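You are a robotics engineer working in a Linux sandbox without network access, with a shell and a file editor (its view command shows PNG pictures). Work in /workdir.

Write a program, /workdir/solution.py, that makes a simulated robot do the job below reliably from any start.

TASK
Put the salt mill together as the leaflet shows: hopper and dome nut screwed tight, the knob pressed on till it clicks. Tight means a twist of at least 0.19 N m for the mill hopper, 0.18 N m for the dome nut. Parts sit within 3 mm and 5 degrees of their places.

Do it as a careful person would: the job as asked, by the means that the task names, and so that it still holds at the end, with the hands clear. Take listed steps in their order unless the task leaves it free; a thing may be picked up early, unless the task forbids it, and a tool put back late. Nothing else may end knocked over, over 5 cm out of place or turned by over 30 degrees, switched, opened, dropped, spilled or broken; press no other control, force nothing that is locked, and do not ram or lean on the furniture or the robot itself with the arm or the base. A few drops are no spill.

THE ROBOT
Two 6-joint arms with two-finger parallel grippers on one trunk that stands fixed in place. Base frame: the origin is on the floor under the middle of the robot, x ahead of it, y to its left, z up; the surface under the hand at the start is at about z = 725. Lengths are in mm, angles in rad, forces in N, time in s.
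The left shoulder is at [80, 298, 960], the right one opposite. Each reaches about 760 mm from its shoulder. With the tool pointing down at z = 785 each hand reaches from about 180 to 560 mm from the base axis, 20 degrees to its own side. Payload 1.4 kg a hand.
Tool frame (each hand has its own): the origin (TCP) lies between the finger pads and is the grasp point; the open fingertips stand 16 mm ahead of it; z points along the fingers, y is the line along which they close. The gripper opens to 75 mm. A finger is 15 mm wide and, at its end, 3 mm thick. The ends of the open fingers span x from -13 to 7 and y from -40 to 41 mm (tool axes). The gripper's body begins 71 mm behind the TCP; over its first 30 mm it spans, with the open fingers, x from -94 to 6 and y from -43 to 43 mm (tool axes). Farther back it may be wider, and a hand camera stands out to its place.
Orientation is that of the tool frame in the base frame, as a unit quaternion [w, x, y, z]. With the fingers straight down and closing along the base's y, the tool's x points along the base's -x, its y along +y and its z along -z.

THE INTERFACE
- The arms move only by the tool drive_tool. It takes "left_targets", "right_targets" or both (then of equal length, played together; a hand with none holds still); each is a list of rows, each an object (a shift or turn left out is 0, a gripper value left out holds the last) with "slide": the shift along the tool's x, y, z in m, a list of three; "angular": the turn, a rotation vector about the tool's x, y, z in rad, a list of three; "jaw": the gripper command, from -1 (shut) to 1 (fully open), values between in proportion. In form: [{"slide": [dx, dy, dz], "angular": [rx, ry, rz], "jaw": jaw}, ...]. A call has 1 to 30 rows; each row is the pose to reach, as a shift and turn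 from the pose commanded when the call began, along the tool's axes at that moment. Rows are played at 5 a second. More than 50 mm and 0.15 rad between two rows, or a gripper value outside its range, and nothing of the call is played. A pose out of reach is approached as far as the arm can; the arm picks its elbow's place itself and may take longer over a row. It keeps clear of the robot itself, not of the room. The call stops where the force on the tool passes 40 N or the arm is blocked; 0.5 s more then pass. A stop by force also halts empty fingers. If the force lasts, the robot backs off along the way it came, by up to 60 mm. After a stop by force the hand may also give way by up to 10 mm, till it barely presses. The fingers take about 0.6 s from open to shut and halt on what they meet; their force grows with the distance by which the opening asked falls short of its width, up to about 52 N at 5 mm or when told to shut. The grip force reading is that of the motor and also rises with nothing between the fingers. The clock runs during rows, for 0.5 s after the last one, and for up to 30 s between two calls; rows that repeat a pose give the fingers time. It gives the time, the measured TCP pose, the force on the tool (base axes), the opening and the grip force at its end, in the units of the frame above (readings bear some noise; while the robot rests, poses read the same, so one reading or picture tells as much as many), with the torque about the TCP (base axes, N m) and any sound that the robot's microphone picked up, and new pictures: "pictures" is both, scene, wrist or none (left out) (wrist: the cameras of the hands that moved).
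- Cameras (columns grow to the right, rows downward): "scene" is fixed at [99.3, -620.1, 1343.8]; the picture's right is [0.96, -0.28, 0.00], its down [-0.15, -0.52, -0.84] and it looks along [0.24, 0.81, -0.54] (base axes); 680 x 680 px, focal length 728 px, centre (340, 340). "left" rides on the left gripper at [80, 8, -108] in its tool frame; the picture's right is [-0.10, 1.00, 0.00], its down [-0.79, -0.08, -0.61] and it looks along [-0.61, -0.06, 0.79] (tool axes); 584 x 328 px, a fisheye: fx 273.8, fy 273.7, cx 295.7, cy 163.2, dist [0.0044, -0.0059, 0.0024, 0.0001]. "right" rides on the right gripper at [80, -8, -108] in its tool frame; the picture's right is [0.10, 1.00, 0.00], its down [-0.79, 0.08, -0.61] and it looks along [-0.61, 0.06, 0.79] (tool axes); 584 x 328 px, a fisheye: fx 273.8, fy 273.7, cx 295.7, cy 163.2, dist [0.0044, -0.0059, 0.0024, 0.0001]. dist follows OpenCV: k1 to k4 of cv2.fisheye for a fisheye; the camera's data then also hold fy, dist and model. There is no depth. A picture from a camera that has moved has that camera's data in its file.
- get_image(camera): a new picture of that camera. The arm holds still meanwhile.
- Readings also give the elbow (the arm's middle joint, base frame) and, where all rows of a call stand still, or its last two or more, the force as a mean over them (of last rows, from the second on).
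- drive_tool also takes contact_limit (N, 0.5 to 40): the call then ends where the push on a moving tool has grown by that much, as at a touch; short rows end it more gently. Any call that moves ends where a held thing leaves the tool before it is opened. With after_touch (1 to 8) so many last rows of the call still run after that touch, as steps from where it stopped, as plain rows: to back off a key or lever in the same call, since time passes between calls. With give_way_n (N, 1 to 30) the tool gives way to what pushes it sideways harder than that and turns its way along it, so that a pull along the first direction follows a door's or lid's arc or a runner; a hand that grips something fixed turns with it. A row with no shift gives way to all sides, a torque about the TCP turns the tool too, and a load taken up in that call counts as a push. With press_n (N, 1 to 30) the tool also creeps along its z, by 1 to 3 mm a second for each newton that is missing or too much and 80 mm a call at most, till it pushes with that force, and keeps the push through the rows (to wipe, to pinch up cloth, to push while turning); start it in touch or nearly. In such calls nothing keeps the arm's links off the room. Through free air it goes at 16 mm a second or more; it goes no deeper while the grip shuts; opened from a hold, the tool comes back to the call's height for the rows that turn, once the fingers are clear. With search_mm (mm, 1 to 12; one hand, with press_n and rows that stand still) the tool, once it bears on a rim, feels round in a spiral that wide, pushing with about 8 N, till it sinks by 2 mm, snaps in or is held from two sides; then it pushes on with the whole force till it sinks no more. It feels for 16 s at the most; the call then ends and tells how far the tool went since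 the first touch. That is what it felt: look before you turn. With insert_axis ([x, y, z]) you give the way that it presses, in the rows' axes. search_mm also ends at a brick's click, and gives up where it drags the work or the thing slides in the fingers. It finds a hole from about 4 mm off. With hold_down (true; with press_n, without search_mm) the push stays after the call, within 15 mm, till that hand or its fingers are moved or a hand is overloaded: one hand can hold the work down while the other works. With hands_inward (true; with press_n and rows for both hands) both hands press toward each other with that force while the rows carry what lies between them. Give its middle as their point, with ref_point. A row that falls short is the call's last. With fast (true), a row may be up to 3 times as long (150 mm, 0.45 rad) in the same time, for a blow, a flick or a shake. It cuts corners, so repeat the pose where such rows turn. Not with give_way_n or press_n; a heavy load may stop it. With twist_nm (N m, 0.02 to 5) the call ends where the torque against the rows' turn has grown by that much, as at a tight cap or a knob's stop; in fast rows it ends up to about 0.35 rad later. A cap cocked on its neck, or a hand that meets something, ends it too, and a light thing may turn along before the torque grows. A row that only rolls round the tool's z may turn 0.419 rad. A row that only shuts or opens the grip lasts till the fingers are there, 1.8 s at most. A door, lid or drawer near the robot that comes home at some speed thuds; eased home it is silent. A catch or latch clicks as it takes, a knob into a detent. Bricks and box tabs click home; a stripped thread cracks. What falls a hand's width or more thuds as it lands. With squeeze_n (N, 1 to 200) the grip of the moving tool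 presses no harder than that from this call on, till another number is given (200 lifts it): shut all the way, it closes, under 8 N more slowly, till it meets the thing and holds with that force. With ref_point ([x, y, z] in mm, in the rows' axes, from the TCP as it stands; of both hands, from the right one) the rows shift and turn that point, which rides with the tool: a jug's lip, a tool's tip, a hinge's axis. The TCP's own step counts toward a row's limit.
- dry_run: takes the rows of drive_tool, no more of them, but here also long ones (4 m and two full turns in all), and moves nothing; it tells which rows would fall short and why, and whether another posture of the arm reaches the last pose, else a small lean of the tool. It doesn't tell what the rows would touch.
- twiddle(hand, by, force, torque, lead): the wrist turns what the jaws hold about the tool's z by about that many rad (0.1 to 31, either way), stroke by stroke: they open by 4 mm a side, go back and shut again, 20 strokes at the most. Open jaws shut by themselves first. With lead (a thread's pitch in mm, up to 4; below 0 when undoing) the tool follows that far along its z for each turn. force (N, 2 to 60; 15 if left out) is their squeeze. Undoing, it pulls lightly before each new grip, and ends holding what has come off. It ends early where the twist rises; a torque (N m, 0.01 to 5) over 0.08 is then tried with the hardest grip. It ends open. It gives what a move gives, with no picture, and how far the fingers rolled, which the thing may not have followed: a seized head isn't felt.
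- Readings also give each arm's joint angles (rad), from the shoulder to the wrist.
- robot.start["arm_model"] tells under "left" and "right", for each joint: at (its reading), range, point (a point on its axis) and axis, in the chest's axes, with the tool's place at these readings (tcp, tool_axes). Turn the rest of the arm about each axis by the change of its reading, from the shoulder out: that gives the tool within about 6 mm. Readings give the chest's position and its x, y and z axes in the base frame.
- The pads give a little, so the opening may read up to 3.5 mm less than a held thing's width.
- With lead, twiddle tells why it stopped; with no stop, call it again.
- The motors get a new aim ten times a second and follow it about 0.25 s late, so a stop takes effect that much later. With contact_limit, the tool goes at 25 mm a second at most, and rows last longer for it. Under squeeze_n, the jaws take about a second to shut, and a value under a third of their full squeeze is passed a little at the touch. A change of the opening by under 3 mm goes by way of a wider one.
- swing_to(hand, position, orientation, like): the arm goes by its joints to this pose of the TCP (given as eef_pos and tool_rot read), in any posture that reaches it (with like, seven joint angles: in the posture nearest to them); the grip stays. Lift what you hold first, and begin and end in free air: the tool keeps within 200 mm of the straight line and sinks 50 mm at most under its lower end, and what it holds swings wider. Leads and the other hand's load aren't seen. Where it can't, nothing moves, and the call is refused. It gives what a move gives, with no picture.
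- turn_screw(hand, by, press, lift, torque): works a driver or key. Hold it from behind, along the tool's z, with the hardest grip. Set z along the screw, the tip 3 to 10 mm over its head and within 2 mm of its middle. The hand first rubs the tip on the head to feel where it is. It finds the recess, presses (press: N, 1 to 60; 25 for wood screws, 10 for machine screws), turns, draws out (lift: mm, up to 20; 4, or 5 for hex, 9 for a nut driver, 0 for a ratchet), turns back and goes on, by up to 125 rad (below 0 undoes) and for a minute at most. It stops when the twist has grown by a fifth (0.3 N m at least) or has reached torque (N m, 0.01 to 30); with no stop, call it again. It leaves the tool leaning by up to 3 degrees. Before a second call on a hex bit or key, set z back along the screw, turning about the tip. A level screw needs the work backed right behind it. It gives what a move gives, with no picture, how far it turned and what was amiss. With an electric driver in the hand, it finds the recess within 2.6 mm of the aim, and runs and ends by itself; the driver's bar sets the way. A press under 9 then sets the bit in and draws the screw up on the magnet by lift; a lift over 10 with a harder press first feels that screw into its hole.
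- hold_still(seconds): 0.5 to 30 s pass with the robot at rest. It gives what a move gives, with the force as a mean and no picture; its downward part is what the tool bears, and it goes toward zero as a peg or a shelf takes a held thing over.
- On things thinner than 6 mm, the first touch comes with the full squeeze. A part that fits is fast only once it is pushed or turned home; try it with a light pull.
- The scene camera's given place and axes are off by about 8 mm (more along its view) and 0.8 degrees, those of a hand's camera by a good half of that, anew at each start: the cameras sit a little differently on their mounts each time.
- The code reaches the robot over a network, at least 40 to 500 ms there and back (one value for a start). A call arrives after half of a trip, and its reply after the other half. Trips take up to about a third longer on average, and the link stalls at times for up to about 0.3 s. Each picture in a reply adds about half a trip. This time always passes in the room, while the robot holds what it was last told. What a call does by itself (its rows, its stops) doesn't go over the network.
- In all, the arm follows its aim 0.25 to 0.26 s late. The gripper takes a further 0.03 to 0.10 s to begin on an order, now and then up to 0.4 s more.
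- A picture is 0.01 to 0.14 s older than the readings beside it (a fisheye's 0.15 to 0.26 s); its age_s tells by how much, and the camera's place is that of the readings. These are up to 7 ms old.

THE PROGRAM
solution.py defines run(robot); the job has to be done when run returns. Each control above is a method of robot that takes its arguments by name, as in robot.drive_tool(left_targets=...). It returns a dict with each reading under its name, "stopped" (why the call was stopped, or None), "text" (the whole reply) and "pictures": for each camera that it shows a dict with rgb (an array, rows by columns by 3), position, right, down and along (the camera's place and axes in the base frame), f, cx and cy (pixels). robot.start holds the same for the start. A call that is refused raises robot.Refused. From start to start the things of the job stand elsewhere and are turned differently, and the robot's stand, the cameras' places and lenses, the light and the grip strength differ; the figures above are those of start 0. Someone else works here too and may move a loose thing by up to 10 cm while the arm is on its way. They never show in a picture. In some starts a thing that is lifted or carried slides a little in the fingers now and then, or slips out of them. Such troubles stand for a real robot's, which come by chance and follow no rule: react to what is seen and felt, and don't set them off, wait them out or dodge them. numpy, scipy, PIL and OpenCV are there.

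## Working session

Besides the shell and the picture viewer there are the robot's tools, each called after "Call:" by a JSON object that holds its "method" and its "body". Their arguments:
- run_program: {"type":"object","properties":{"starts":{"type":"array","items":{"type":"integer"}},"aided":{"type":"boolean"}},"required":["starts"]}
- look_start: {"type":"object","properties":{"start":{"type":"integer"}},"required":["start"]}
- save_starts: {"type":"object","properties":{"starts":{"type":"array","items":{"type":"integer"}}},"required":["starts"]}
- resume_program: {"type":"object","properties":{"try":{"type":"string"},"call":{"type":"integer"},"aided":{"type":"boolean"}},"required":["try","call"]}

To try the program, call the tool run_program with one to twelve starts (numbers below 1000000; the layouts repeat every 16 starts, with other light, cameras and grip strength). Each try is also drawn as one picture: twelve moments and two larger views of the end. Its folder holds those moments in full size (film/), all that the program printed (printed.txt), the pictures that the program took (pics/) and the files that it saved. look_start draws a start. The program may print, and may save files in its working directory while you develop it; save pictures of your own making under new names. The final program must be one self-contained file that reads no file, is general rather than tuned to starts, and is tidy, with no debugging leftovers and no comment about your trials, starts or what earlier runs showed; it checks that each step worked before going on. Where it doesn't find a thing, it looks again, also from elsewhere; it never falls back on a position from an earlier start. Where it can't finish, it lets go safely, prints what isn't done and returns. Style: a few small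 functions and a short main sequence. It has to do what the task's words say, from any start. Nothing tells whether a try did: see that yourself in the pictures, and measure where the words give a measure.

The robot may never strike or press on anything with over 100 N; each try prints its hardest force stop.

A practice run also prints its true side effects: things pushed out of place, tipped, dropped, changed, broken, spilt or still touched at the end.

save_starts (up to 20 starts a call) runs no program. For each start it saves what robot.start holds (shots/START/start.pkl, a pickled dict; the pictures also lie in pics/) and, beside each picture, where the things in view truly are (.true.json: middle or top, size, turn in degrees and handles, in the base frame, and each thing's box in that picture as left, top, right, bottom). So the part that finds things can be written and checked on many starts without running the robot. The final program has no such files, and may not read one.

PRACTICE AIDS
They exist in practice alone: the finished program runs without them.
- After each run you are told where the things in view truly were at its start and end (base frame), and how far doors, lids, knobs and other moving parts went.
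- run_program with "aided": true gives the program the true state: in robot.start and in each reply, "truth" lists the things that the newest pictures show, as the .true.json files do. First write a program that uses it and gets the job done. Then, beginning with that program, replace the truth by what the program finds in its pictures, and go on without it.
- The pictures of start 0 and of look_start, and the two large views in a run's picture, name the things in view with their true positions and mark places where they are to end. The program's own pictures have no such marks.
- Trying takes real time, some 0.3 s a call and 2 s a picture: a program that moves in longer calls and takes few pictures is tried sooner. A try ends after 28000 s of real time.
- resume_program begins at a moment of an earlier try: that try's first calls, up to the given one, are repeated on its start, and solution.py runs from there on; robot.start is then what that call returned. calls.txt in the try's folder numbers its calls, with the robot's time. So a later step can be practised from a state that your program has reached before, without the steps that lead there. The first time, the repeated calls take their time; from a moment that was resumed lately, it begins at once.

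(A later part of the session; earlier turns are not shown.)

```bash
cd /workdir && ls && wc -l src/*.py && cat mk.sh && cat dev/full.py && cat dev/rec.py
```

```text
G0.pkl
__pycache__
bias.py
calls.py
core.py
dev
e1.py
e2.py
e3.py
ed.py
hop.py
jl.py
lay.py
leaveq.py
ledges.py
lib0.py
mk.sh
mock.py
nut.py
old
pics
plan_test.py
py
reach.py
runs
shots
solution.py
src
start0
t.py
t2.py
t3.py
torq.py
tr.sh
util.py
v
   162 src/a_geometry.py
   226 src/b_camera.py
   210 src/c_shapes.py
   174 src/d_arm.py
    58 src/e_find.py
   237 src/f_bench.py
   195 src/g_hands.py
   532 src/h_steps.py
    57 src/i_main.py
  1851 total
#!/bin/bash
# usage: mk.sh dev/X.py minutes
cd /workdir; cat src/*.py dev/rec.py "$1" > solution.py; echo "UNTIL=$(( $(date +%s) + 60*${2:-60} ))" >> solution.py; python3 -m py_compile solution.py
_print=print
def print(*a,**k):
    if 'file' not in k and str(a[0]).startswith(('Trying','Taking','Not done')): say('TROUBLE',*a)
    _print(*a,**k)
def main(robot):
    b,k=restore(robot)
    for i in range(k,len(STEPS)):
        ok=attempt(robot,b,*STEPS[i])
        if i==0:
            for n,p in b.poses.items(): say(n,p[:3,3],'%.0f'%np.degrees(heading(p)),tr(n))
        if not ok: print('Not done: '+STEPS[i][0]); break
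        checkpoint(b,STEPS[i][0],i+1)
    else: print('ALL DONE')
    withdraw(robot,b)


import pickle, time, os, sys, traceback, glob, json
np.set_printoptions(precision=1, suppress=True, linewidth=200)
NAMES={'base':'salt mill base','drawer':'mill drawer','burr ring':'burr ring','spindle':'mill spindle','spindle rest':'spindle rest','hopper':'mill hopper','lid':'hopper lid','collar':'thrust collar','crank':'mill crank','dome nut':'dome nut','knob':'crank knob'}
KNOWN={'stopped','text','time_s','chest position','chest axes','truth','pictures','taken'}|{s+'_'+k for s in SIGN for k in ('eef_pos','tool_rot','force','torque','grip_width','grasp_force','joint angles','elbow','mean force')}
class Rec:
    def __init__(s, robot):
        s.robot=robot; s.start=robot.start; s.Refused=robot.Refused; s.n=0; s.t=0; s.truth={}; s.log=open('log.pkl','wb'); s.last=robot.start; s.t0=time.time(); s.state={}
        s.see(robot.start)
    def see(s,r):
        s.t=r.get("time_s",s.t); s.last=r; s.texts=(s.__dict__.get("texts",[])+[r.get("text","")])[-5:]
        for t in r.get('truth') or []: s.truth[t['name']]=t
    def __getattr__(s,name):
        f=getattr(s.robot,name)
        def call(**kw):
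            if time.time()>UNTIL: raise SystemError('out of practice time')
            r=f(**kw); s.see(r); s.n+=1
            s.put(dict(kind='call',n=s.n,name=name,kw=kw,reply={k:v for k,v in r.items() if k!='pictures'}))
            if r.get('stopped'): say('   STOPPED',r['stopped'])
            for k in r:
                if k not in KNOWN and 'joints allow' not in k and not k.startswith('stop'): say('   EXTRA',k,str(r[k])[:200])
            return r
        return call
    def put(s,x): pickle.dump(x,s.log); s.log.flush()
def key_of(r): return [round(r['time_s'],1)]+[round(x,1) for side in SIGN for x in r[side+'_eef_pos']]
def slim(v): return {k:x for k,x in v.__dict__.items() if k not in ('tones','words','spots','free')}
def say(*a):
    with open('trace.txt','a') as f: print('[%d %.0fs]'%(REC.n,REC.t),*a,file=f)
    if a[0].startswith('END'): print('[%d %.0fs]'%(REC.n,REC.t),*a)
def tr(name):
    t=REC.truth.get(NAMES[name]); return 'true(%s y%s t%s z%s)'%(t['centre'][:2],t['yaw'],t['tilt'],t['foot_top_z'][0]) if t else ''
def note(self,tag,names,*rest):
    if tag in('measure','grip','drawer'):
        views,motion,q=rest
        arm=self.arms[views[0].side]
        poses={n:(views[0].hand@arm.grip if tag=='grip' else self.poses[n]) for n in names}
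        p=poses[names[0]]; new=p if tag=='drawer' else motion@p
        REC.put(dict(kind='fit',n=REC.n,tag=tag,names=names,views=[slim(v) for v in views],poses=poses,motion=motion if tag!='drawer' else np.eye(4),q=q,all=dict(self.poses),truth=dict(REC.truth)))
        say('  ',tag,names[0],len(names),'q%.2f'%q,'d',apply(motion,p[:3,3])-p[:3,3],'r',np.degrees(rotvec(motion[:3,:3])),'at',new[:3,3],'%.0f'%np.degrees(heading(new)),'sup',[v.support for v in views],tr(names[0]))
    else: say('  ',tag,names,*[np.round(x,3 if np.abs(x).max()<0.7 else 1).tolist() for x in rest],*[tr(n) for n in names])
Bench.note=note
def checkpoint(b,label,step=None):
    REC.hold_still(seconds=0.5)
    d={k:v for k,v in b.__dict__.items() if k not in('arms','sight','room')}
    d=dict(bench=d,sight=b.sight.__dict__,arms={s:{k:(tuple(v) if k=='hold' and v else v) for k,v in a.__dict__.items() if k not in('robot','other')} for s,a in b.arms.items()},n=REC.n,truth=REC.truth,step=step)
    try: pickle.dump(d,open('ck_%d.pkl'%REC.n,'wb')); json.dump(key_of(REC.last),open('ck_%d.key'%REC.n,'w'))
    except Exception as e: say('NO CHECKPOINT',repr(e))
    say('CHECKPOINT',label,'call',REC.n,'real %.0f cpu %.0f'%(time.time()-REC.t0,time.process_time()))
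def restore(robot):
    if robot.start['time_s']<1: return Assembly(robot),0
    key=np.array(key_of(robot.start))
    dist,f=min((np.abs(np.array(json.load(open(f)))-key).max(),f) for f in glob.glob('/workdir/runs/*/ck_*.key'))
    d=pickle.load(open(f[:-3]+'pkl','rb')); REC.n=d['n']; REC.truth=d['truth']; say('restored',f,dist)
    b=Assembly.__new__(Assembly); b.__dict__.update(d['bench']); b.sight=Sight.__new__(Sight); b.sight.__dict__.update(d['sight']); b.arms={}; b.mishaps=0; b.chance=np.random.default_rng(0)
    b.room=[(TRUNK,np.eye(4)),(SURROUNDINGS,frame((*b.origin,TABLE)))]
    for s,x in d['arms'].items():
        a=b.arms[s]=Arm.__new__(Arm); a.sag=np.zeros(6); a.friction=FRICTION; a.heard=''; a.middle=0.8; a.__dict__.update(x); a.robot=robot; a.hold=a.hold and Grip(*a.hold)
    b.arms['left'].other,b.arms['right'].other=b.arms['right'],b.arms['left']
    return b,d['step']
def run(robot):
    global REC
    REC=Rec(robot)
    try: main(REC)
    except Exception: say('   ',traceback.format_exc()); print(traceback.format_exc()[-300:])
    say('END real %.0f cpu %.0f'%(time.time()-REC.t0,time.process_time()))
```

```bash
cd /workdir && cat src/a_geometry.py src/b_camera.py src/c_shapes.py
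```

```text
from collections import namedtuple
from itertools import combinations, product

import cv2
import numpy as np
from scipy.sparse import coo_matrix
from scipy.sparse.csgraph import connected_components
from scipy.spatial import ConvexHull
from scipy.spatial.distance import cdist
from scipy.spatial.transform import Rotation

TABLE = 725.0
UP = np.array([0.0, 0.0, 1.0])
SIGN = {"left": -1, "right": 1}


# ---------------------------------------------------------------- geometry

def rot(vector):
    return Rotation.from_rotvec(vector).as_matrix()


def rotvec(matrix):
    return Rotation.from_matrix(matrix).as_rotvec()


def turn(axis, angle):
    """Rotation about the x, y or z axis (0, 1 or 2)."""
    matrix, (i, j) = np.eye(3), ((1, 2), (2, 0), (0, 1))[axis]
    matrix[i, i] = matrix[j, j] = np.cos(angle)
    matrix[j, i], matrix[i, j] = np.sin(angle), -np.sin(angle)
    return matrix


def frame(position=(0, 0, 0), rotation=np.eye(3)):
    pose = np.eye(4)
    pose[:3, :3], pose[:3, 3] = rotation, position
    return pose


def upright(position, yaw=0.0):
    return frame(position, turn(2, yaw))


def tool(position, yaw=0.0, pitch=0.0, roll=0.0):
    """Tool pose: fingers down, leaning forward by pitch and heading along yaw (degrees)."""
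    yaw, pitch, roll = np.radians([yaw, pitch, roll])
    return frame(position, turn(2, yaw) @ turn(1, np.pi - pitch) @ turn(0, roll))


def tool_angles(pose):
    return Rotation.from_matrix(pose[:3, :3] * [-1, 1, -1]).as_euler("ZYX", degrees=True) * [1, -1, -1]


def moved(pose, shift):
    return frame(shift) @ pose


def apply(pose, points):
    return np.asarray(points, float) @ pose[:3, :3].T + pose[:3, 3]


def inverse(pose):
    return frame(-pose[:3, :3].T @ pose[:3, 3], pose[:3, :3].T)


def heading(pose):
    return np.arctan2(pose[1, 0], pose[0, 0])


def wrap(angle, period=2 * np.pi):
    return (angle + period / 2) % period - period / 2


def tilt(pose):
    return np.arccos(np.clip(pose[2, 2], -1, 1))


def unit(vectors):
    return vectors / np.maximum(np.linalg.norm(vectors, axis=-1, keepdims=True), 1e-9)


def skew(vectors):
    return np.cross(np.eye(3), vectors[..., None, :])


# ---------------------------------------------------------------- the arm's kinematics

LINKS = np.array([(0, 0, 0), (20, 0, 0), (0, 0, 264), (-60, 0, 245), (0, 0, 73.9), (0, 0, 0), (44, 0, 166.4)])
AXES = (2, 1, 1, 1, 0, 2)
LOWEST = np.array([-1.6, -1.45, 0.54, -1.47, 0.12, -1.98])
HIGHEST = np.array([1.9, 1.95, 2.9, 1.47, 3.02, 1.98])
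MASSES = ((1.5, (0, 0, 130)), (1.0, (-55, 0, 125)), (0.5, (-50, 0, 55)), (0.4, (0, 0, 0)), (0.65, (5, 0, 75)))


def shoulder(side):
    return np.array([60.0, -300.0 * SIGN[side], 960.0])


def senses(side):
    return np.array([SIGN[side], 1, 1, 1, SIGN[side], SIGN[side]])


def chain(side, q):
    """Frames of the six links and of the tool."""
    angles = senses(side) * (q - [0, 0, 0, 0, np.pi / 2, 0])
    frames = [frame(shoulder(side))]
    for link, axis, angle in zip(LINKS, AXES, angles):
        frames.append(frames[-1] @ frame(link, turn(axis, angle)))
    return np.array(frames[1:] + [frames[-1] @ frame(LINKS[6])])


def jacobian(side, frames, point):
    axes = frames[range(6), :3, AXES] * senses(side)[:, None]
    return np.vstack([np.cross(axes, point - frames[:6, :3, 3]).T, axes.T])


def gravity_torque(side, frames):
    torque = np.zeros(6)
    for link, (mass, centre) in enumerate(MASSES, 1):
        torque[:link + 1] -= 0.00981 * mass * jacobian(side, frames, apply(frames[link], centre))[2, :link + 1]
    return torque


def joints_for(side, pose, straightest=0.25):
    """Joint angles for a tool pose; one beyond the straightest elbow's reach is drawn back level."""
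    wrist = apply(pose, -LINKS[6]) - shoulder(side)
    azimuth = np.arctan2(wrist[1], wrist[0])
    local = turn(2, -azimuth) @ pose[:3, :3]
    swing, lean = -np.arcsin(np.clip(local[1, 2], -1, 1)), np.arctan2(local[0, 2], local[2, 2]) % (2 * np.pi)
    roll = heading(turn(0, -swing) @ turn(1, -lean) @ local)
    out = np.hypot(*wrist[:2]) - LINKS[1, 0] - LINKS[4, 2] * np.sin(lean)
    high = wrist[2] - LINKS[4, 2] * np.cos(lean)
    upper, fore = np.linalg.norm(LINKS[2:4], axis=1)
    crook = np.arctan2(-LINKS[3, 0], LINKS[3, 2])
    out = min(out, np.sqrt(max(upper ** 2 + fore ** 2 + 2 * upper * fore * np.cos(straightest - crook) - high ** 2, 0)))
    bend = np.arccos(np.clip((out ** 2 + high ** 2 - upper ** 2 - fore ** 2) / (2 * upper * fore), -1, 1))
    lift = np.arctan2(out, high) - np.arctan2(fore * np.sin(bend), upper + fore * np.cos(bend))
    elbow = bend + crook
    return senses(side) * [azimuth, lift, elbow, lean - lift - elbow, swing, roll] + [0, 0, 0, 0, np.pi / 2, 0]


def joints_read(side, reply):
    """The motors' angles, from the coarse reading of the joints and the finer one of the tool."""
    q = np.radians(np.round(np.degrees(np.delete(reply[f"{side}_joint angles"], 2)), 1))
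    frames, weights = chain(side, q), np.array([0.005] * 3 + [0.85] * 3)
    rotation = Rotation.from_quat(np.roll(reply[f"{side}_tool_rot"], -1)).as_matrix()
    miss = np.r_[reply[f"{side}_eef_pos"] - frames[6, :3, 3], rotvec(rotation @ frames[6, :3, :3].T)] * weights
    slopes = jacobian(side, frames, frames[6, :3, 3]) * weights[:, None]
    return q + np.linalg.solve(slopes.T @ slopes + np.eye(6), slopes.T @ miss)


def allowed(side, q):
    """The nearest command that the joints allow."""
    if q[2] < LOWEST[2] - 0.04:
        q = joints_for(side, chain(side, q)[6], LOWEST[2] - 0.04)
    return np.clip(q, LOWEST - 0.04, HIGHEST + 0.04)


def slack(q):
    """How far the joints are from their limits (rad)."""
    return min(np.min(q - LOWEST), np.min(HIGHEST - q))


# ---------------------------------------------------------------- hand cameras and calibration by sight

# An arm's errors: joint offsets (rad), sag (rad per N m), camera shift (mm) and camera turn (rad).
USUAL_ERRORS = np.r_[np.zeros(7), 0.0008, 0.001, 0.008, 0.01, np.zeros(7)]
ERROR_SPREAD = np.r_[0.03, 0.01, 0.01, 0.04, 0.04, 0.06, 1e-6, 0.0005, 0.001, 0.004, 0.005, 1e-6, 6, 4, 6, [0.006] * 3]
PLAY = np.array([0.0025, 0.002, 0.002, 0.0025, 0.003, 0.003])
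SIFT = cv2.SIFT_create(contrastThreshold=0.012, enable_precise_upscale=True)


def camera_mount(side):
    along = unit(np.array([-0.6083, 0.0608 * SIGN[side], 0.7914]))
    right = unit(np.cross(along, -UP)) * -1
    return frame((79.6, -7.96 * SIGN[side], -107.6), np.array([right, np.cross(along, right), along]).T)


def true_joints(side, q, errors):
    return q + errors[:6] + errors[6:12] * gravity_torque(side, chain(side, q))


def finger_corners(opening, sign):
    tip = [(x, sign * (opening / 2 + y), 16) for x in (-6, 6) for y in (0, 3)]
    root = [(x, sign * (opening / 2 + y), -62) for x in (-90, 6) for y in (0, 24)]
    return np.array(tip + root, float)


class View:
    """A picture of a hand camera, with the pose from which it was taken."""

    def __init__(self, side, picture, opening, lag, stand):
        self.side, self.rgb, self.opening, self.stand = side, picture["rgb"], opening, stand
        self.focal = np.array([picture["f"], picture["fy"]])
        self.centre = np.array([picture["cx"], picture["cy"]])
        self.bend = np.r_[np.array(picture["dist"])[::-1], 1.0]
        axes = Rotation.from_matrix(np.array([picture["right"], picture["down"], picture["along"]]).T).as_matrix()
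        self.q = joints_for(side, frame(picture["position"], axes) @ inverse(camera_mount(side))) + lag
        self.load = gravity_torque(side, chain(side, self.q))
        self.play = np.zeros(6)
        self.place(USUAL_ERRORS)
        self.tones = cv2.GaussianBlur(np.sqrt(self.rgb.astype(np.float32) + 10), (0, 0), 0.6)
        self.free = self.free_of_hand()
        keys, words = SIFT.detectAndCompute(cv2.cvtColor(self.rgb, cv2.COLOR_RGB2GRAY), self.free)
        self.spots = np.array([key.pt for key in keys]).reshape(-1, 2)
        self.words = np.sqrt(words / words.sum(1, keepdims=True)) if keys else np.zeros((0, 128), np.float32)

    def place(self, errors):
        """Sets the pose of hand and camera; returns its derivative by the arm's errors."""
        frames = self.stand @ chain(self.side, self.q + errors[:6] + errors[6:12] * self.load + self.play)
        self.hand, mount = frames[6], camera_mount(self.side)
        self.pose = self.hand @ frame(mount[:3, 3] + errors[12:15], rot(errors[15:]) @ mount[:3, :3])
        joints = jacobian(self.side, frames, self.pose[:3, 3])
        return np.hstack([joints, joints * self.load, np.kron(np.eye(2), self.hand[:3, :3])])

    def pixels(self, points):
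        local = (points - self.pose[:3, 3]) @ self.pose[:3, :3]
        off = np.maximum(np.hypot(local[..., 0], local[..., 1]), 1e-9)
        angle = np.arctan2(off, local[..., 2])
        return local[..., :2] * (angle * np.polyval(self.bend, angle ** 2) / off)[..., None] * self.focal + self.centre

    def slopes(self, points):
        """Derivative of the pixels by the points."""
        return np.stack([self.pixels(points + 0.01 * step) - self.pixels(points) for step in np.eye(3)], -1) * 100

    def rays(self, pixels):
        flat = (pixels - self.centre) / self.focal
        angle = bent = np.linalg.norm(flat, axis=-1, keepdims=True)
        for _ in range(3):
            angle = bent / np.polyval(self.bend, angle ** 2)
        return np.concatenate([unit(flat) * np.sin(angle), np.cos(angle)], -1) @ self.pose[:3, :3].T

    def shows(self, pixels):
        size = np.array(self.rgb.shape[1::-1])
        return (np.abs(pixels - size / 2) < size / 2 - 8).all(-1) & (np.linalg.norm(pixels - self.centre, axis=-1) < 275)

    def colour(self, points):
        """Median log of red and of blue over green at the points that are in view."""
        pixels = self.pixels(points)
        tones = self.tones[tuple(pixels[self.shows(pixels)].astype(int).T[::-1])]
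        return np.median(2 * np.log(tones[:, ::2] / tones[:, 1:2]), 0) if len(tones) else np.zeros(2)

    def sees(self, points):
        """Which points are in the picture and clear of the hand."""
        pixels = self.pixels(points)
        seen = self.shows(pixels)
        seen[seen] = self.free[tuple(pixels[seen].astype(int).T[::-1])]
        return seen

    def cover(self, points, margin=0):
        """Mask of the convex hull of points."""
        mask = np.zeros(self.rgb.shape[:2], np.uint8)
        cv2.fillConvexPoly(mask, cv2.convexHull(np.round(self.pixels(points)).astype(np.int32)), 1)
        return cv2.dilate(mask, np.ones((2 * margin + 1,) * 2, np.uint8))

    def free_of_hand(self, margin=12):
        rows, columns = np.indices(self.rgb.shape[:2])
        free = (np.hypot(columns - self.centre[0], rows - self.centre[1]) < 285).astype(np.uint8)
        body = [(x, y, -60) for x in (-90, 6) for y in np.linspace(-50, 50, 5)] + [(10, y, -100) for y in (-50, 50)]
        for corners in (finger_corners(self.opening, 1), finger_corners(self.opening, -1), body):
            free &= 1 - self.cover(apply(self.hand, corners), margin)
        return free


def alike(words, others, allowed=None):
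    """Index pairs of features that clearly match each other."""
    distance = np.sqrt(np.maximum(2 - 2 * words @ others.T, 0))
    if min(distance.shape) < 2:
        return np.zeros(0, int), np.zeros(0, int)
    if allowed is not None:
        distance[~allowed] = 0.7
    best, (first, second) = distance.argmin(1), np.partition(distance, 1, 1)[:, :2].T
    good = np.nonzero((first < 0.75 * second) & (distance.argmin(0)[best] == np.arange(len(best))))[0]
    return good, best[good]


def tracks_in(views):
    """Features seen in three views or more, as rows of (track, view, feature)."""
    starts = np.cumsum([0] + [len(view.spots) for view in views])
    links = []
    for i, j in combinations(range(len(views)), 2):
        a, b = alike(views[i].words, views[j].words)
        if len(a) >= 16:
            rays = [view.rays(view.spots[k]) @ view.pose[:3, :3] for view, k in ((views[i], a), (views[j], b))]
            _, fits = cv2.findEssentialMat(*[r[:, :2] / r[:, 2:] for r in rays], np.eye(3), cv2.RANSAC, 0.99, 0.004)
            if fits is not None and fits.sum() >= 14:
                links.append(np.c_[starts[i] + a, starts[j] + b][fits.ravel() > 0])
    links = np.vstack(links)
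    _, track = connected_components(coo_matrix((np.ones(len(links)), links.T), (starts[-1],) * 2), directed=False)
    owner = np.searchsorted(starts, np.arange(starts[-1]), "right") - 1
    size = np.bincount(track)
    good = (size >= 3) & (np.bincount(np.unique(np.c_[track, owner], axis=0)[:, 0]) == size)
    keep = np.nonzero(good[track])[0]
    return np.unique(track[keep], return_inverse=True)[1], owner[keep], keep - starts[owner[keep]]


def sightings(view, points, spots, scale):
    """Robustly weighted pixel errors, with their derivatives by the points and by the camera's pose."""
    miss = view.pixels(points) - spots
    weight = 2.5 / (1 + (miss ** 2).sum(1) / scale ** 2) ** (0.5 if scale > 1 else 1)
    by_point = view.slopes(points) * weight[:, None, None]
    by_pose = np.concatenate([-by_point, by_point @ skew(points - view.pose[:3, 3])], 2)
    return miss * weight[:, None], by_point, by_pose


class Sight:
    """Landmarks of the room, and the errors of both arms as their cameras reveal them."""

    def __init__(self, views):
        self.errors = {side: USUAL_ERRORS for side in SIGN}
        track, owner, feature = tracks_in(views)
        seen = [(track[owner == k], view.spots[feature[owner == k]]) for k, view in enumerate(views)]
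        lines, ends = np.zeros((track.max() + 1, 3, 3)) + 1e-3 * np.eye(3), np.zeros((track.max() + 1, 3, 1))
        for view, (index, spots) in zip(views, seen):
            rays = view.rays(spots)
            across = np.eye(3) - rays[:, :, None] * rays[:, None, :]
            lines[index] += across
            ends[index] += across @ view.pose[:3, 3:]
        self.points = np.linalg.solve(lines, ends + 1e-3 * np.array([[500], [0], [TABLE]]))[..., 0]
        for step in range(22):
            spread = self.adjust(views, seen, max(0.8, 25 * 0.78 ** step))
        self.spread = {side: spread[18 * k:18 * k + 18, 18 * k:18 * k + 18] for k, side in enumerate(SIGN)}
        self.remember(views, seen, [view.words[feature[owner == k]] for k, view in enumerate(views)])

    def adjust(self, views, seen, scale):
        """One step of bundle adjustment."""
        count, size = len(views), 36 + 6 * len(views)
        poses, pull = np.zeros((6 * count, 6 * count)), np.zeros(6 * count)
        points, drag = np.zeros((len(self.points), 3, 3)) + 1e-5 * np.eye(3), np.zeros((len(self.points), 3))
        mixed, by_error = np.zeros((len(self.points), 3, 6 * count)), np.zeros((6 * count, size))
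        for k, (view, (index, spots)) in enumerate(zip(views, seen)):
            own, arm = slice(6 * k, 6 * k + 6), 18 * list(SIGN).index(view.side)
            by_error[own, arm:arm + 18] = view.place(self.errors[view.side])
< truncated lines 335-345 >
...= np.concatenate(list(self.errors.values()) + [view.play for view in views])
        spread = np.linalg.inv(by_error.T @ reduced[:, :-1] @ by_error + np.diag(prior))
        step = -spread @ (by_error.T @ reduced[:, -1] + prior * (state - np.r_[USUAL_ERRORS, USUAL_ERRORS, np.zeros(6 * count)]))
        self.points -= solved @ np.r_[by_error @ step, 1]
        self.errors = dict(zip(SIGN, (state + step)[:36].reshape(2, 18)))
        for view, play in zip(views, (state + step)[36:].reshape(-1, 6)):
            view.play = play
            view.place(self.errors[view.side])
        return spread

    def remember(self, views, seen, words):
        """Keeps the landmarks that are well placed, each with its looks from all views."""
        kept, firmness = [], np.zeros((len(self.points), 3, 3))
        for view, (index, spots), word in zip(views, seen, words):
            good = np.linalg.norm(view.pixels(self.points[index]) - spots, axis=1) < 1.0
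            slopes = view.slopes(self.points[index[good]])
            firmness[index[good]] += slopes.transpose(0, 2, 1) @ slopes
            kept.append((index[good], word[good]))
        index, word = map(np.concatenate, zip(*kept))
        firm = (np.linalg.eigvalsh(firmness)[:, 0] > 0.01) & (np.bincount(index, minlength=len(firmness)) >= 3)
        self.owner, self.words = index[firm[index]], word[firm[index]]

    def locate(self, view):
        """Finds a new view's true pose from the landmarks, and learns the arm's errors further."""
        errors, prior = self.errors[view.side], np.diag(np.r_[np.zeros(18), PLAY ** -2])
        prior[:18, :18] = np.linalg.inv(self.spread[view.side])
        view.place(errors)
        points = self.points[self.owner]
        distance = np.sqrt(np.maximum(2 - 2 * view.words @ self.words.T, 0))
        distance[cdist(view.spots, view.pixels(points)) > 14] = 1
        good = np.nonzero(distance.min(1) < 0.5)[0]
        points, spots, change = points[distance[good].argmin(1)], view.spots[good], np.zeros(24)
        for scale in (8, 5, 3, 2, 1.2, 0.9, 0.9, 0.9):
            by_error = view.place(errors + change[:18])
            miss, _, by_pose = sightings(view, points, spots, scale)
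            slopes = 0.5 * by_pose.reshape(-1, 6) @ np.c_[by_error, by_error[:, :6]]
            spread = np.linalg.inv(slopes.T @ slopes + prior)
            change -= spread @ (slopes.T @ miss.ravel() * 0.5 + prior @ change)
            view.play = change[18:]
        self.errors[view.side] = errors + change[:18]
        self.spread[view.side] = spread[:18, :18]
        view.place(self.errors[view.side])
        view.support = int((np.linalg.norm(view.pixels(points) - spots, axis=1) < 1.2).sum())
        return view


# ---------------------------------------------------------------- shapes

def pairs(curve):
    return np.stack([curve[:-1], curve[1:]], 1)


class Lathe:
    """A solid of revolution; its profile runs from the foot outward and up, as (radius, height)."""

    def __init__(self, profile, pose=np.eye(4), sharp=0.6):
        self.profile, self.pose, self.sharp = np.array(profile, float), pose, sharp
        (_, low), (radius, high) = self.profile.min(0), self.profile.max(0)
        self.corners = apply(pose, list(product((-radius, radius), (-radius, radius), (low, high))))
        self.corner = np.array([0, low - 40])
        width, height = ((self.profile.max(0) + 40 - self.corner) * 4).astype(int)
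        inside = np.zeros((height, width), np.uint8)
        cv2.fillPoly(inside, [np.round((self.profile - self.corner) * 4).astype(np.int32)], 1)
        self.field = (cv2.distanceTransform(1 - inside, cv2.DIST_L2, 5) - cv2.distanceTransform(inside, cv2.DIST_L2, 5)).T / 4

    def distance(self, points):
        local = apply(inverse(self.pose), points)
        cell = (np.stack([np.hypot(local[..., 0], local[..., 1]), local[..., 2]], -1) - self.corner) * 4 + 0.5
        near = np.clip(cell, 0, np.array(self.field.shape) - 1)
        return self.field[near[..., 0].astype(int), near[..., 1].astype(int)] + np.abs(cell - near).max(-1) / 4

    def edges(self, eye, step):
        """Short lines, as pairs of points, that show as edges from the eye: sharp rims and the outline."""
        eye, lines = apply(inverse(self.pose), eye), [np.zeros((0, 2, 3))]
        spokes = lambda angle, at: np.stack(np.broadcast_arrays(at[0] * np.cos(angle), at[0] * np.sin(angle), at[1]), -1)
        grazing = lambda at, way: at[0] * way[1] + (eye[2] - at[1]) * way[0]
        bearing, away = np.arctan2(eye[1], eye[0]), np.hypot(*eye[:2]) + 1e-6
        ends = np.roll(self.profile, -1, 0)
        ways = unit(ends - self.profile)
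        for start, end, way, before in zip(self.profile, ends, ways, np.roll(ways, 1, 0)):
            if start[0] > 0:
                angles = np.linspace(0, 2 * np.pi, int(6.3 * start[0] / step) + 6)
                facing = [away * np.cos(angles[1:] - angles[1] / 2) * w[1] > grazing(start, w) for w in (way, before)]
                lines.append(pairs(spokes(bearing + angles, start))[(facing[0] != facing[1]) | (way @ before < self.sharp)])
            if way[1] > 0.1:
                at = np.linspace(start, end, int(np.linalg.norm(end - start) / step) + 2).T
                side = grazing(at, way) / (away * way[1])
                if np.abs(side).max() < 1:
                    lines += [pairs(spokes(bearing + sign * np.arccos(side), at)) for sign in (-1, 1)]
        return apply(self.pose, np.vstack(lines))


class Hull:
    """A convex solid given by its corners."""

    def __init__(self, corners):
        self.corners = np.array(corners, float)
        hull = ConvexHull(self.corners)
        self.planes = np.unique(hull.equations.round(6), axis=0)
        self.lines = {tuple(sorted(np.delete(corner, k))) for face, corner in enumerate(hull.simplices) for k in range(3)
                      if hull.equations[face, :3] @ hull.equations[hull.neighbors[face, k], :3] < 0.9}

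    def distance(self, points):
        return (points @ self.planes[:, :3].T + self.planes[:, 3]).max(-1)

    def edges(self, eye, step):
        ends = [self.corners[list(line)] for line in self.lines]
        return np.vstack([pairs(np.linspace(a, b, int(np.linalg.norm(b - a) / step) + 2)) for a, b in ends])


def box(xs, ys, zs):
    return Hull(list(product(xs, ys, zs)))


def ring(inner, outer, low, high, pose=np.eye(4)):
    return Lathe([(inner, low), (outer, low), (outer, high), (inner, high)], pose)


def dome(radius, low, high):
    return [(radius * np.cos(a), low + (high - low) * np.sin(a)) for a in np.linspace(0, np.pi / 2, 7)[:-1]] + [(0, high)]


class Shape:
    """Several solids. tint is the log of red and of blue over green, compared with the table's."""

    def __init__(self, *solids, tint=None):
        self.solids, self.tint = solids, tint
        corners = np.vstack([solid.corners for solid in solids])
        self.low, self.high = corners.min(0), corners.max(0)
        self.middle, self.half = (self.low + self.high) / 2, (self.high - self.low) / 2
        scattered = np.random.default_rng(0).uniform(self.low, self.high, (3000, 3))
        self.inside = scattered[self.distance(scattered, 1) < -0.5][:120]

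    def distance(self, points, reach):
        nearest = (np.abs(points - self.middle) - self.half).max(-1)
        near = nearest < reach
        if near.any():
            nearest[near] = np.min([solid.distance(points[near]) for solid in self.solids], 0)
        return nearest


def distance_to(things, points, reach=1):
    """Distance of points from the nearest of things (pairs of shape and pose); it is exact within reach."""
    nearest = np.full(np.shape(points)[:-1], 999.0)
    for shape, pose in things:
        nearest = np.minimum(nearest, shape.distance(apply(inverse(pose), points), reach))
    return nearest


# Each part has its origin in the middle of its foot; the base's bay and the drawer's front face -x.
SHAPES = {
    "base": Shape(box((-57.2, 57.2), (-57.2, 57.2), (0, 11.3)), box((-44.6, 44.6), (29.4, 44.6), (11.3, 51)),
                  box((-44.6, 44.6), (-44.6, -29.4), (11.3, 51)), box((35, 44.6), (-29.4, 29.4), (11.3, 51)),
                  box((-44.6, 44.6), (-44.6, 44.6), (51, 65.5)), box((-49.6, 49.6), (-49.6, 49.6), (65.5, 71.3)),
                  Lathe([(18.2, 71.3), (24, 71.3), (24, 80.4), (22.7, 81.7), (19.5, 81.7), (18.2, 80.4)], sharp=0.8)),
    "hopper": Shape(ring(25.1, 28.7, 0, 55), tint=(0.39, -0.35)),
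    "drawer": Shape(box((-39, 39), (23, 28), (0, 36)), box((-39, 39), (-28, -23), (0, 36)), box((34, 39), (-23, 23), (0, 36)),
                    box((-39, 34), (-23, 23), (0, 4)), box((-45, -39), (-35, 35), (0, 42)),
                    Lathe([(0, 0), (2.5, 0), (2.5, 9), (8, 10), (8, 16), (5, 19), (0, 19)], frame((-45, 0, 21), turn(1, -np.pi / 2)))),
    "lid": Shape(Lathe([(6.8, 0), (24.3, 0), (24.3, 5), (28.8, 5), (28.8, 9), (13, 9), (13, 23.5), (6.8, 23.5)]), tint=(-0.26, 0.35)),
    "burr ring": Shape(ring(12.4, 17.7, 0, 19.5), tint=(-0.18, 0.24)),
    "collar": Shape(ring(5, 16.6, 0, 9), tint=(0.66, 0.32)),
    "crank": Shape(ring(4.4, 12.2, 0, 10), box((11, 77.5), (-6, 6), (0, 5)), ring(0, 3.2, 5, 20, frame((70, 0, 0))), tint=(-0.21, 0.39)),
    "spindle rest": Shape(box((-30, 30), (-30, 30), (0, 15.5)), tint=(-0.08, 0.05)),
    "spindle": Shape(Lathe([(0, 0), (2.5, 0), (2.5, 10), (11.5, 10), (6, 26), (6, 87.5), (4.4, 87.5), (4.4, 108.5), (2.9, 108.8), (2.9, 120.6), (0, 120.6)])),
    "dome nut": Shape(Lathe([(0, 0), (13.1, 0)] + dome(13.1, 10, 20)), tint=(0.02, -0.45)),
    "knob": Shape(Lathe([(0, 0), (10.6, 0), (13, 9), (14.5, 17)] + dome(14.8, 22, 34)), tint=(-0.07, 0.0)),
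}
FINGER = [(x, y, z) for z, xs, ys in ((16, (-3, 7), (0, 2)), (-55, (-70, 7), (0, 26))) for x in xs for y in ys]
FINGERS = {sign: Shape(Hull(np.array(FINGER) * [1, sign, 1])) for sign in (-1, 1)}
PALM = Shape(box((-94, 7), (-70, 70), (-110, -52)), box((-75, -13), (-31, 31), (-195, -110)))


def hand_shapes(pose, opening):
    return [(PALM, pose)] + [(FINGERS[sign], pose @ frame((0, sign * opening / 2, 0))) for sign in (-1, 1)]


# ---------------------------------------------------------------- fitting shapes to pictures

SIGHT_LINE = np.r_[1.2, 2.2, np.arange(3.5, 40, 2.5), np.arange(42, 150, 5)][:, None, None]


def edges_of(shape, pose, eye, step):
    return apply(pose, np.vstack([solid.edges(apply(inverse(pose), eye), step) for solid in shape.solids])).transpose(1, 0, 2)


def outline(things, view, others):
    """Points on the visible edges of things, with their pixels and the edges' normals there."""
    eye = view.pose[:3, 3]
    starts, ends = np.hstack([edges_of(shape, pose, eye, max(np.linalg.norm(eye - pose[:3, 3]) / 90, shape.half.min() / 7))
                              for shape, pose in things])
    points = (starts + ends) / 2
    pixels, along = view.pixels(points), view.pixels(ends) - view.pixels(starts)
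    seen = view.shows(pixels) & (np.linalg.norm(along, axis=1) > 0.8)
    line = points[seen] + SIGHT_LINE * unit(eye - points[seen])
    seen[seen] = ((distance_to(things + others, line) > -0.6).all(0)
                  & (distance_to(hand_shapes(view.hand, view.opening), line[2:]) > 0.7).all(0))
    return points[seen], pixels[seen], unit(along[seen]) @ [[0, 1], [-1, 0]]


def edge_strength(view, pixels, normals, reach):
    """How strongly the picture shows an edge at half-pixel steps along the normals, from 0 to 1."""
    offsets = np.arange(-2 * reach - 1, 2 * reach + 2)[:, None] / 2
    lines = [pixels[:, None] + offsets * normals[:, None] + side * normals[:, None, ::-1] * [1, -1] for side in (-1.2, 0, 1.2)]
    colours = sum(cv2.remap(view.tones, line.astype(np.float32), None, cv2.INTER_CUBIC) for line in lines) / 3
    change = np.linalg.norm(colours[:, 2:] - colours[:, :-2], axis=2)
    return change / (change + 0.5)


def fit(things, views, spread, others, pivot, axes=np.eye(3)):
    """Fits things as one body to the edges in views. spread is the uncertainty: 3 shifts along axes, 3 turns about pivot.

    The things may look a little wider than they are, and the later views may see them higher than the first.
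    Returns the body's motion, and the share of the expected edges that were found, less what chance would give.
    """
    spread = np.r_[np.maximum(spread, 1e-5), 1.2, 0.25 / max(12, *(shape.half[:2].min() for shape, _ in things))]
    motion, change, step, chance = np.eye(4), np.zeros(8), np.zeros(8), np.random.default_rng(0)
    for reach, scales in ((16, (1, 1, 0.5, 0.25, 0.1)), (8, (0.2, 0.1)), (4, ())):
        slopes, strengths = [], []
        for view in views:
            lift = UP * (view is not views[0])
            points, pixels, normals = outline([(shape, moved(motion @ pose, change[6] * lift)) for shape, pose in things], view, others)
            if len(points):
                across, spokes = np.einsum("ni,nij->nj", normals, view.slopes(points)), points - pivot - axes @ change[:3]
                slopes.append(np.c_[across @ axes, np.cross(spokes, across) @ axes, across @ lift, (spokes * across)[:, :2].sum(1)])
                strengths.append(edge_strength(view, pixels, normals, reach))
        if sum(map(len, slopes)) < 12:
            return np.eye(4), 0.0
        slopes, strengths = np.vstack(slopes), np.vstack(strengths)
        for scale in scales:
            tries = step + np.r_[np.zeros((1, 8)), chance.normal(size=(1200, 8))] * spread * scale
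            cells = np.clip(np.round(2 * (tries @ slopes.T + reach)), 0, 4 * reach).astype(int)
            scores = strengths[np.arange(len(slopes)), cells].mean(1) - 0.004 * (((change + tries) / spread) ** 2).sum(1)
            step = tries[scores.argmax()]
        step, share = snap(slopes, strengths, step, change, spread)
        change[:7], step[:7] = change[:7] + step[:7], 0
        motion = frame(pivot + axes @ change[:3], rot(axes @ change[3:6])) @ frame(-pivot)
    return motion, share


def snap(slopes, strengths, step, change, spread):
    """Refines a step of the pose so that each point falls on the nearest edge."""
    before, middle, after = strengths[:, :-2], strengths[:, 1:-1], strengths[:, 2:]
    peaks = np.where((middle > before) & (middle >= after), middle, 0)
    places = np.arange(middle.shape[1]) - middle.shape[1] // 2 + (after - before) / np.maximum(4 * middle - 2 * before - 2 * after, 1e-6)
    rows = np.arange(len(slopes))
    for width in (1.4, 1.0, 0.8, 0.7, 0.7):
        misses = places / 2 - (slopes @ step)[:, None]
        pulls = peaks ** 2 * np.exp(-0.5 * (misses / width) ** 2)
        miss, weight = misses[rows, pulls.argmax(1)], pulls.max(1) * 4
        step = step + np.linalg.solve(slopes.T @ (slopes * weight[:, None]) + np.diag(spread ** -2),
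                                      slopes.T @ (weight * miss) - (change + step) / spread ** 2)
    clear = peaks > 0.3
    return step, (clear & (np.abs(misses) < 0.8)).any(1).mean() - 1.6 * (clear & (np.abs(misses) > 0.8)).mean()
```

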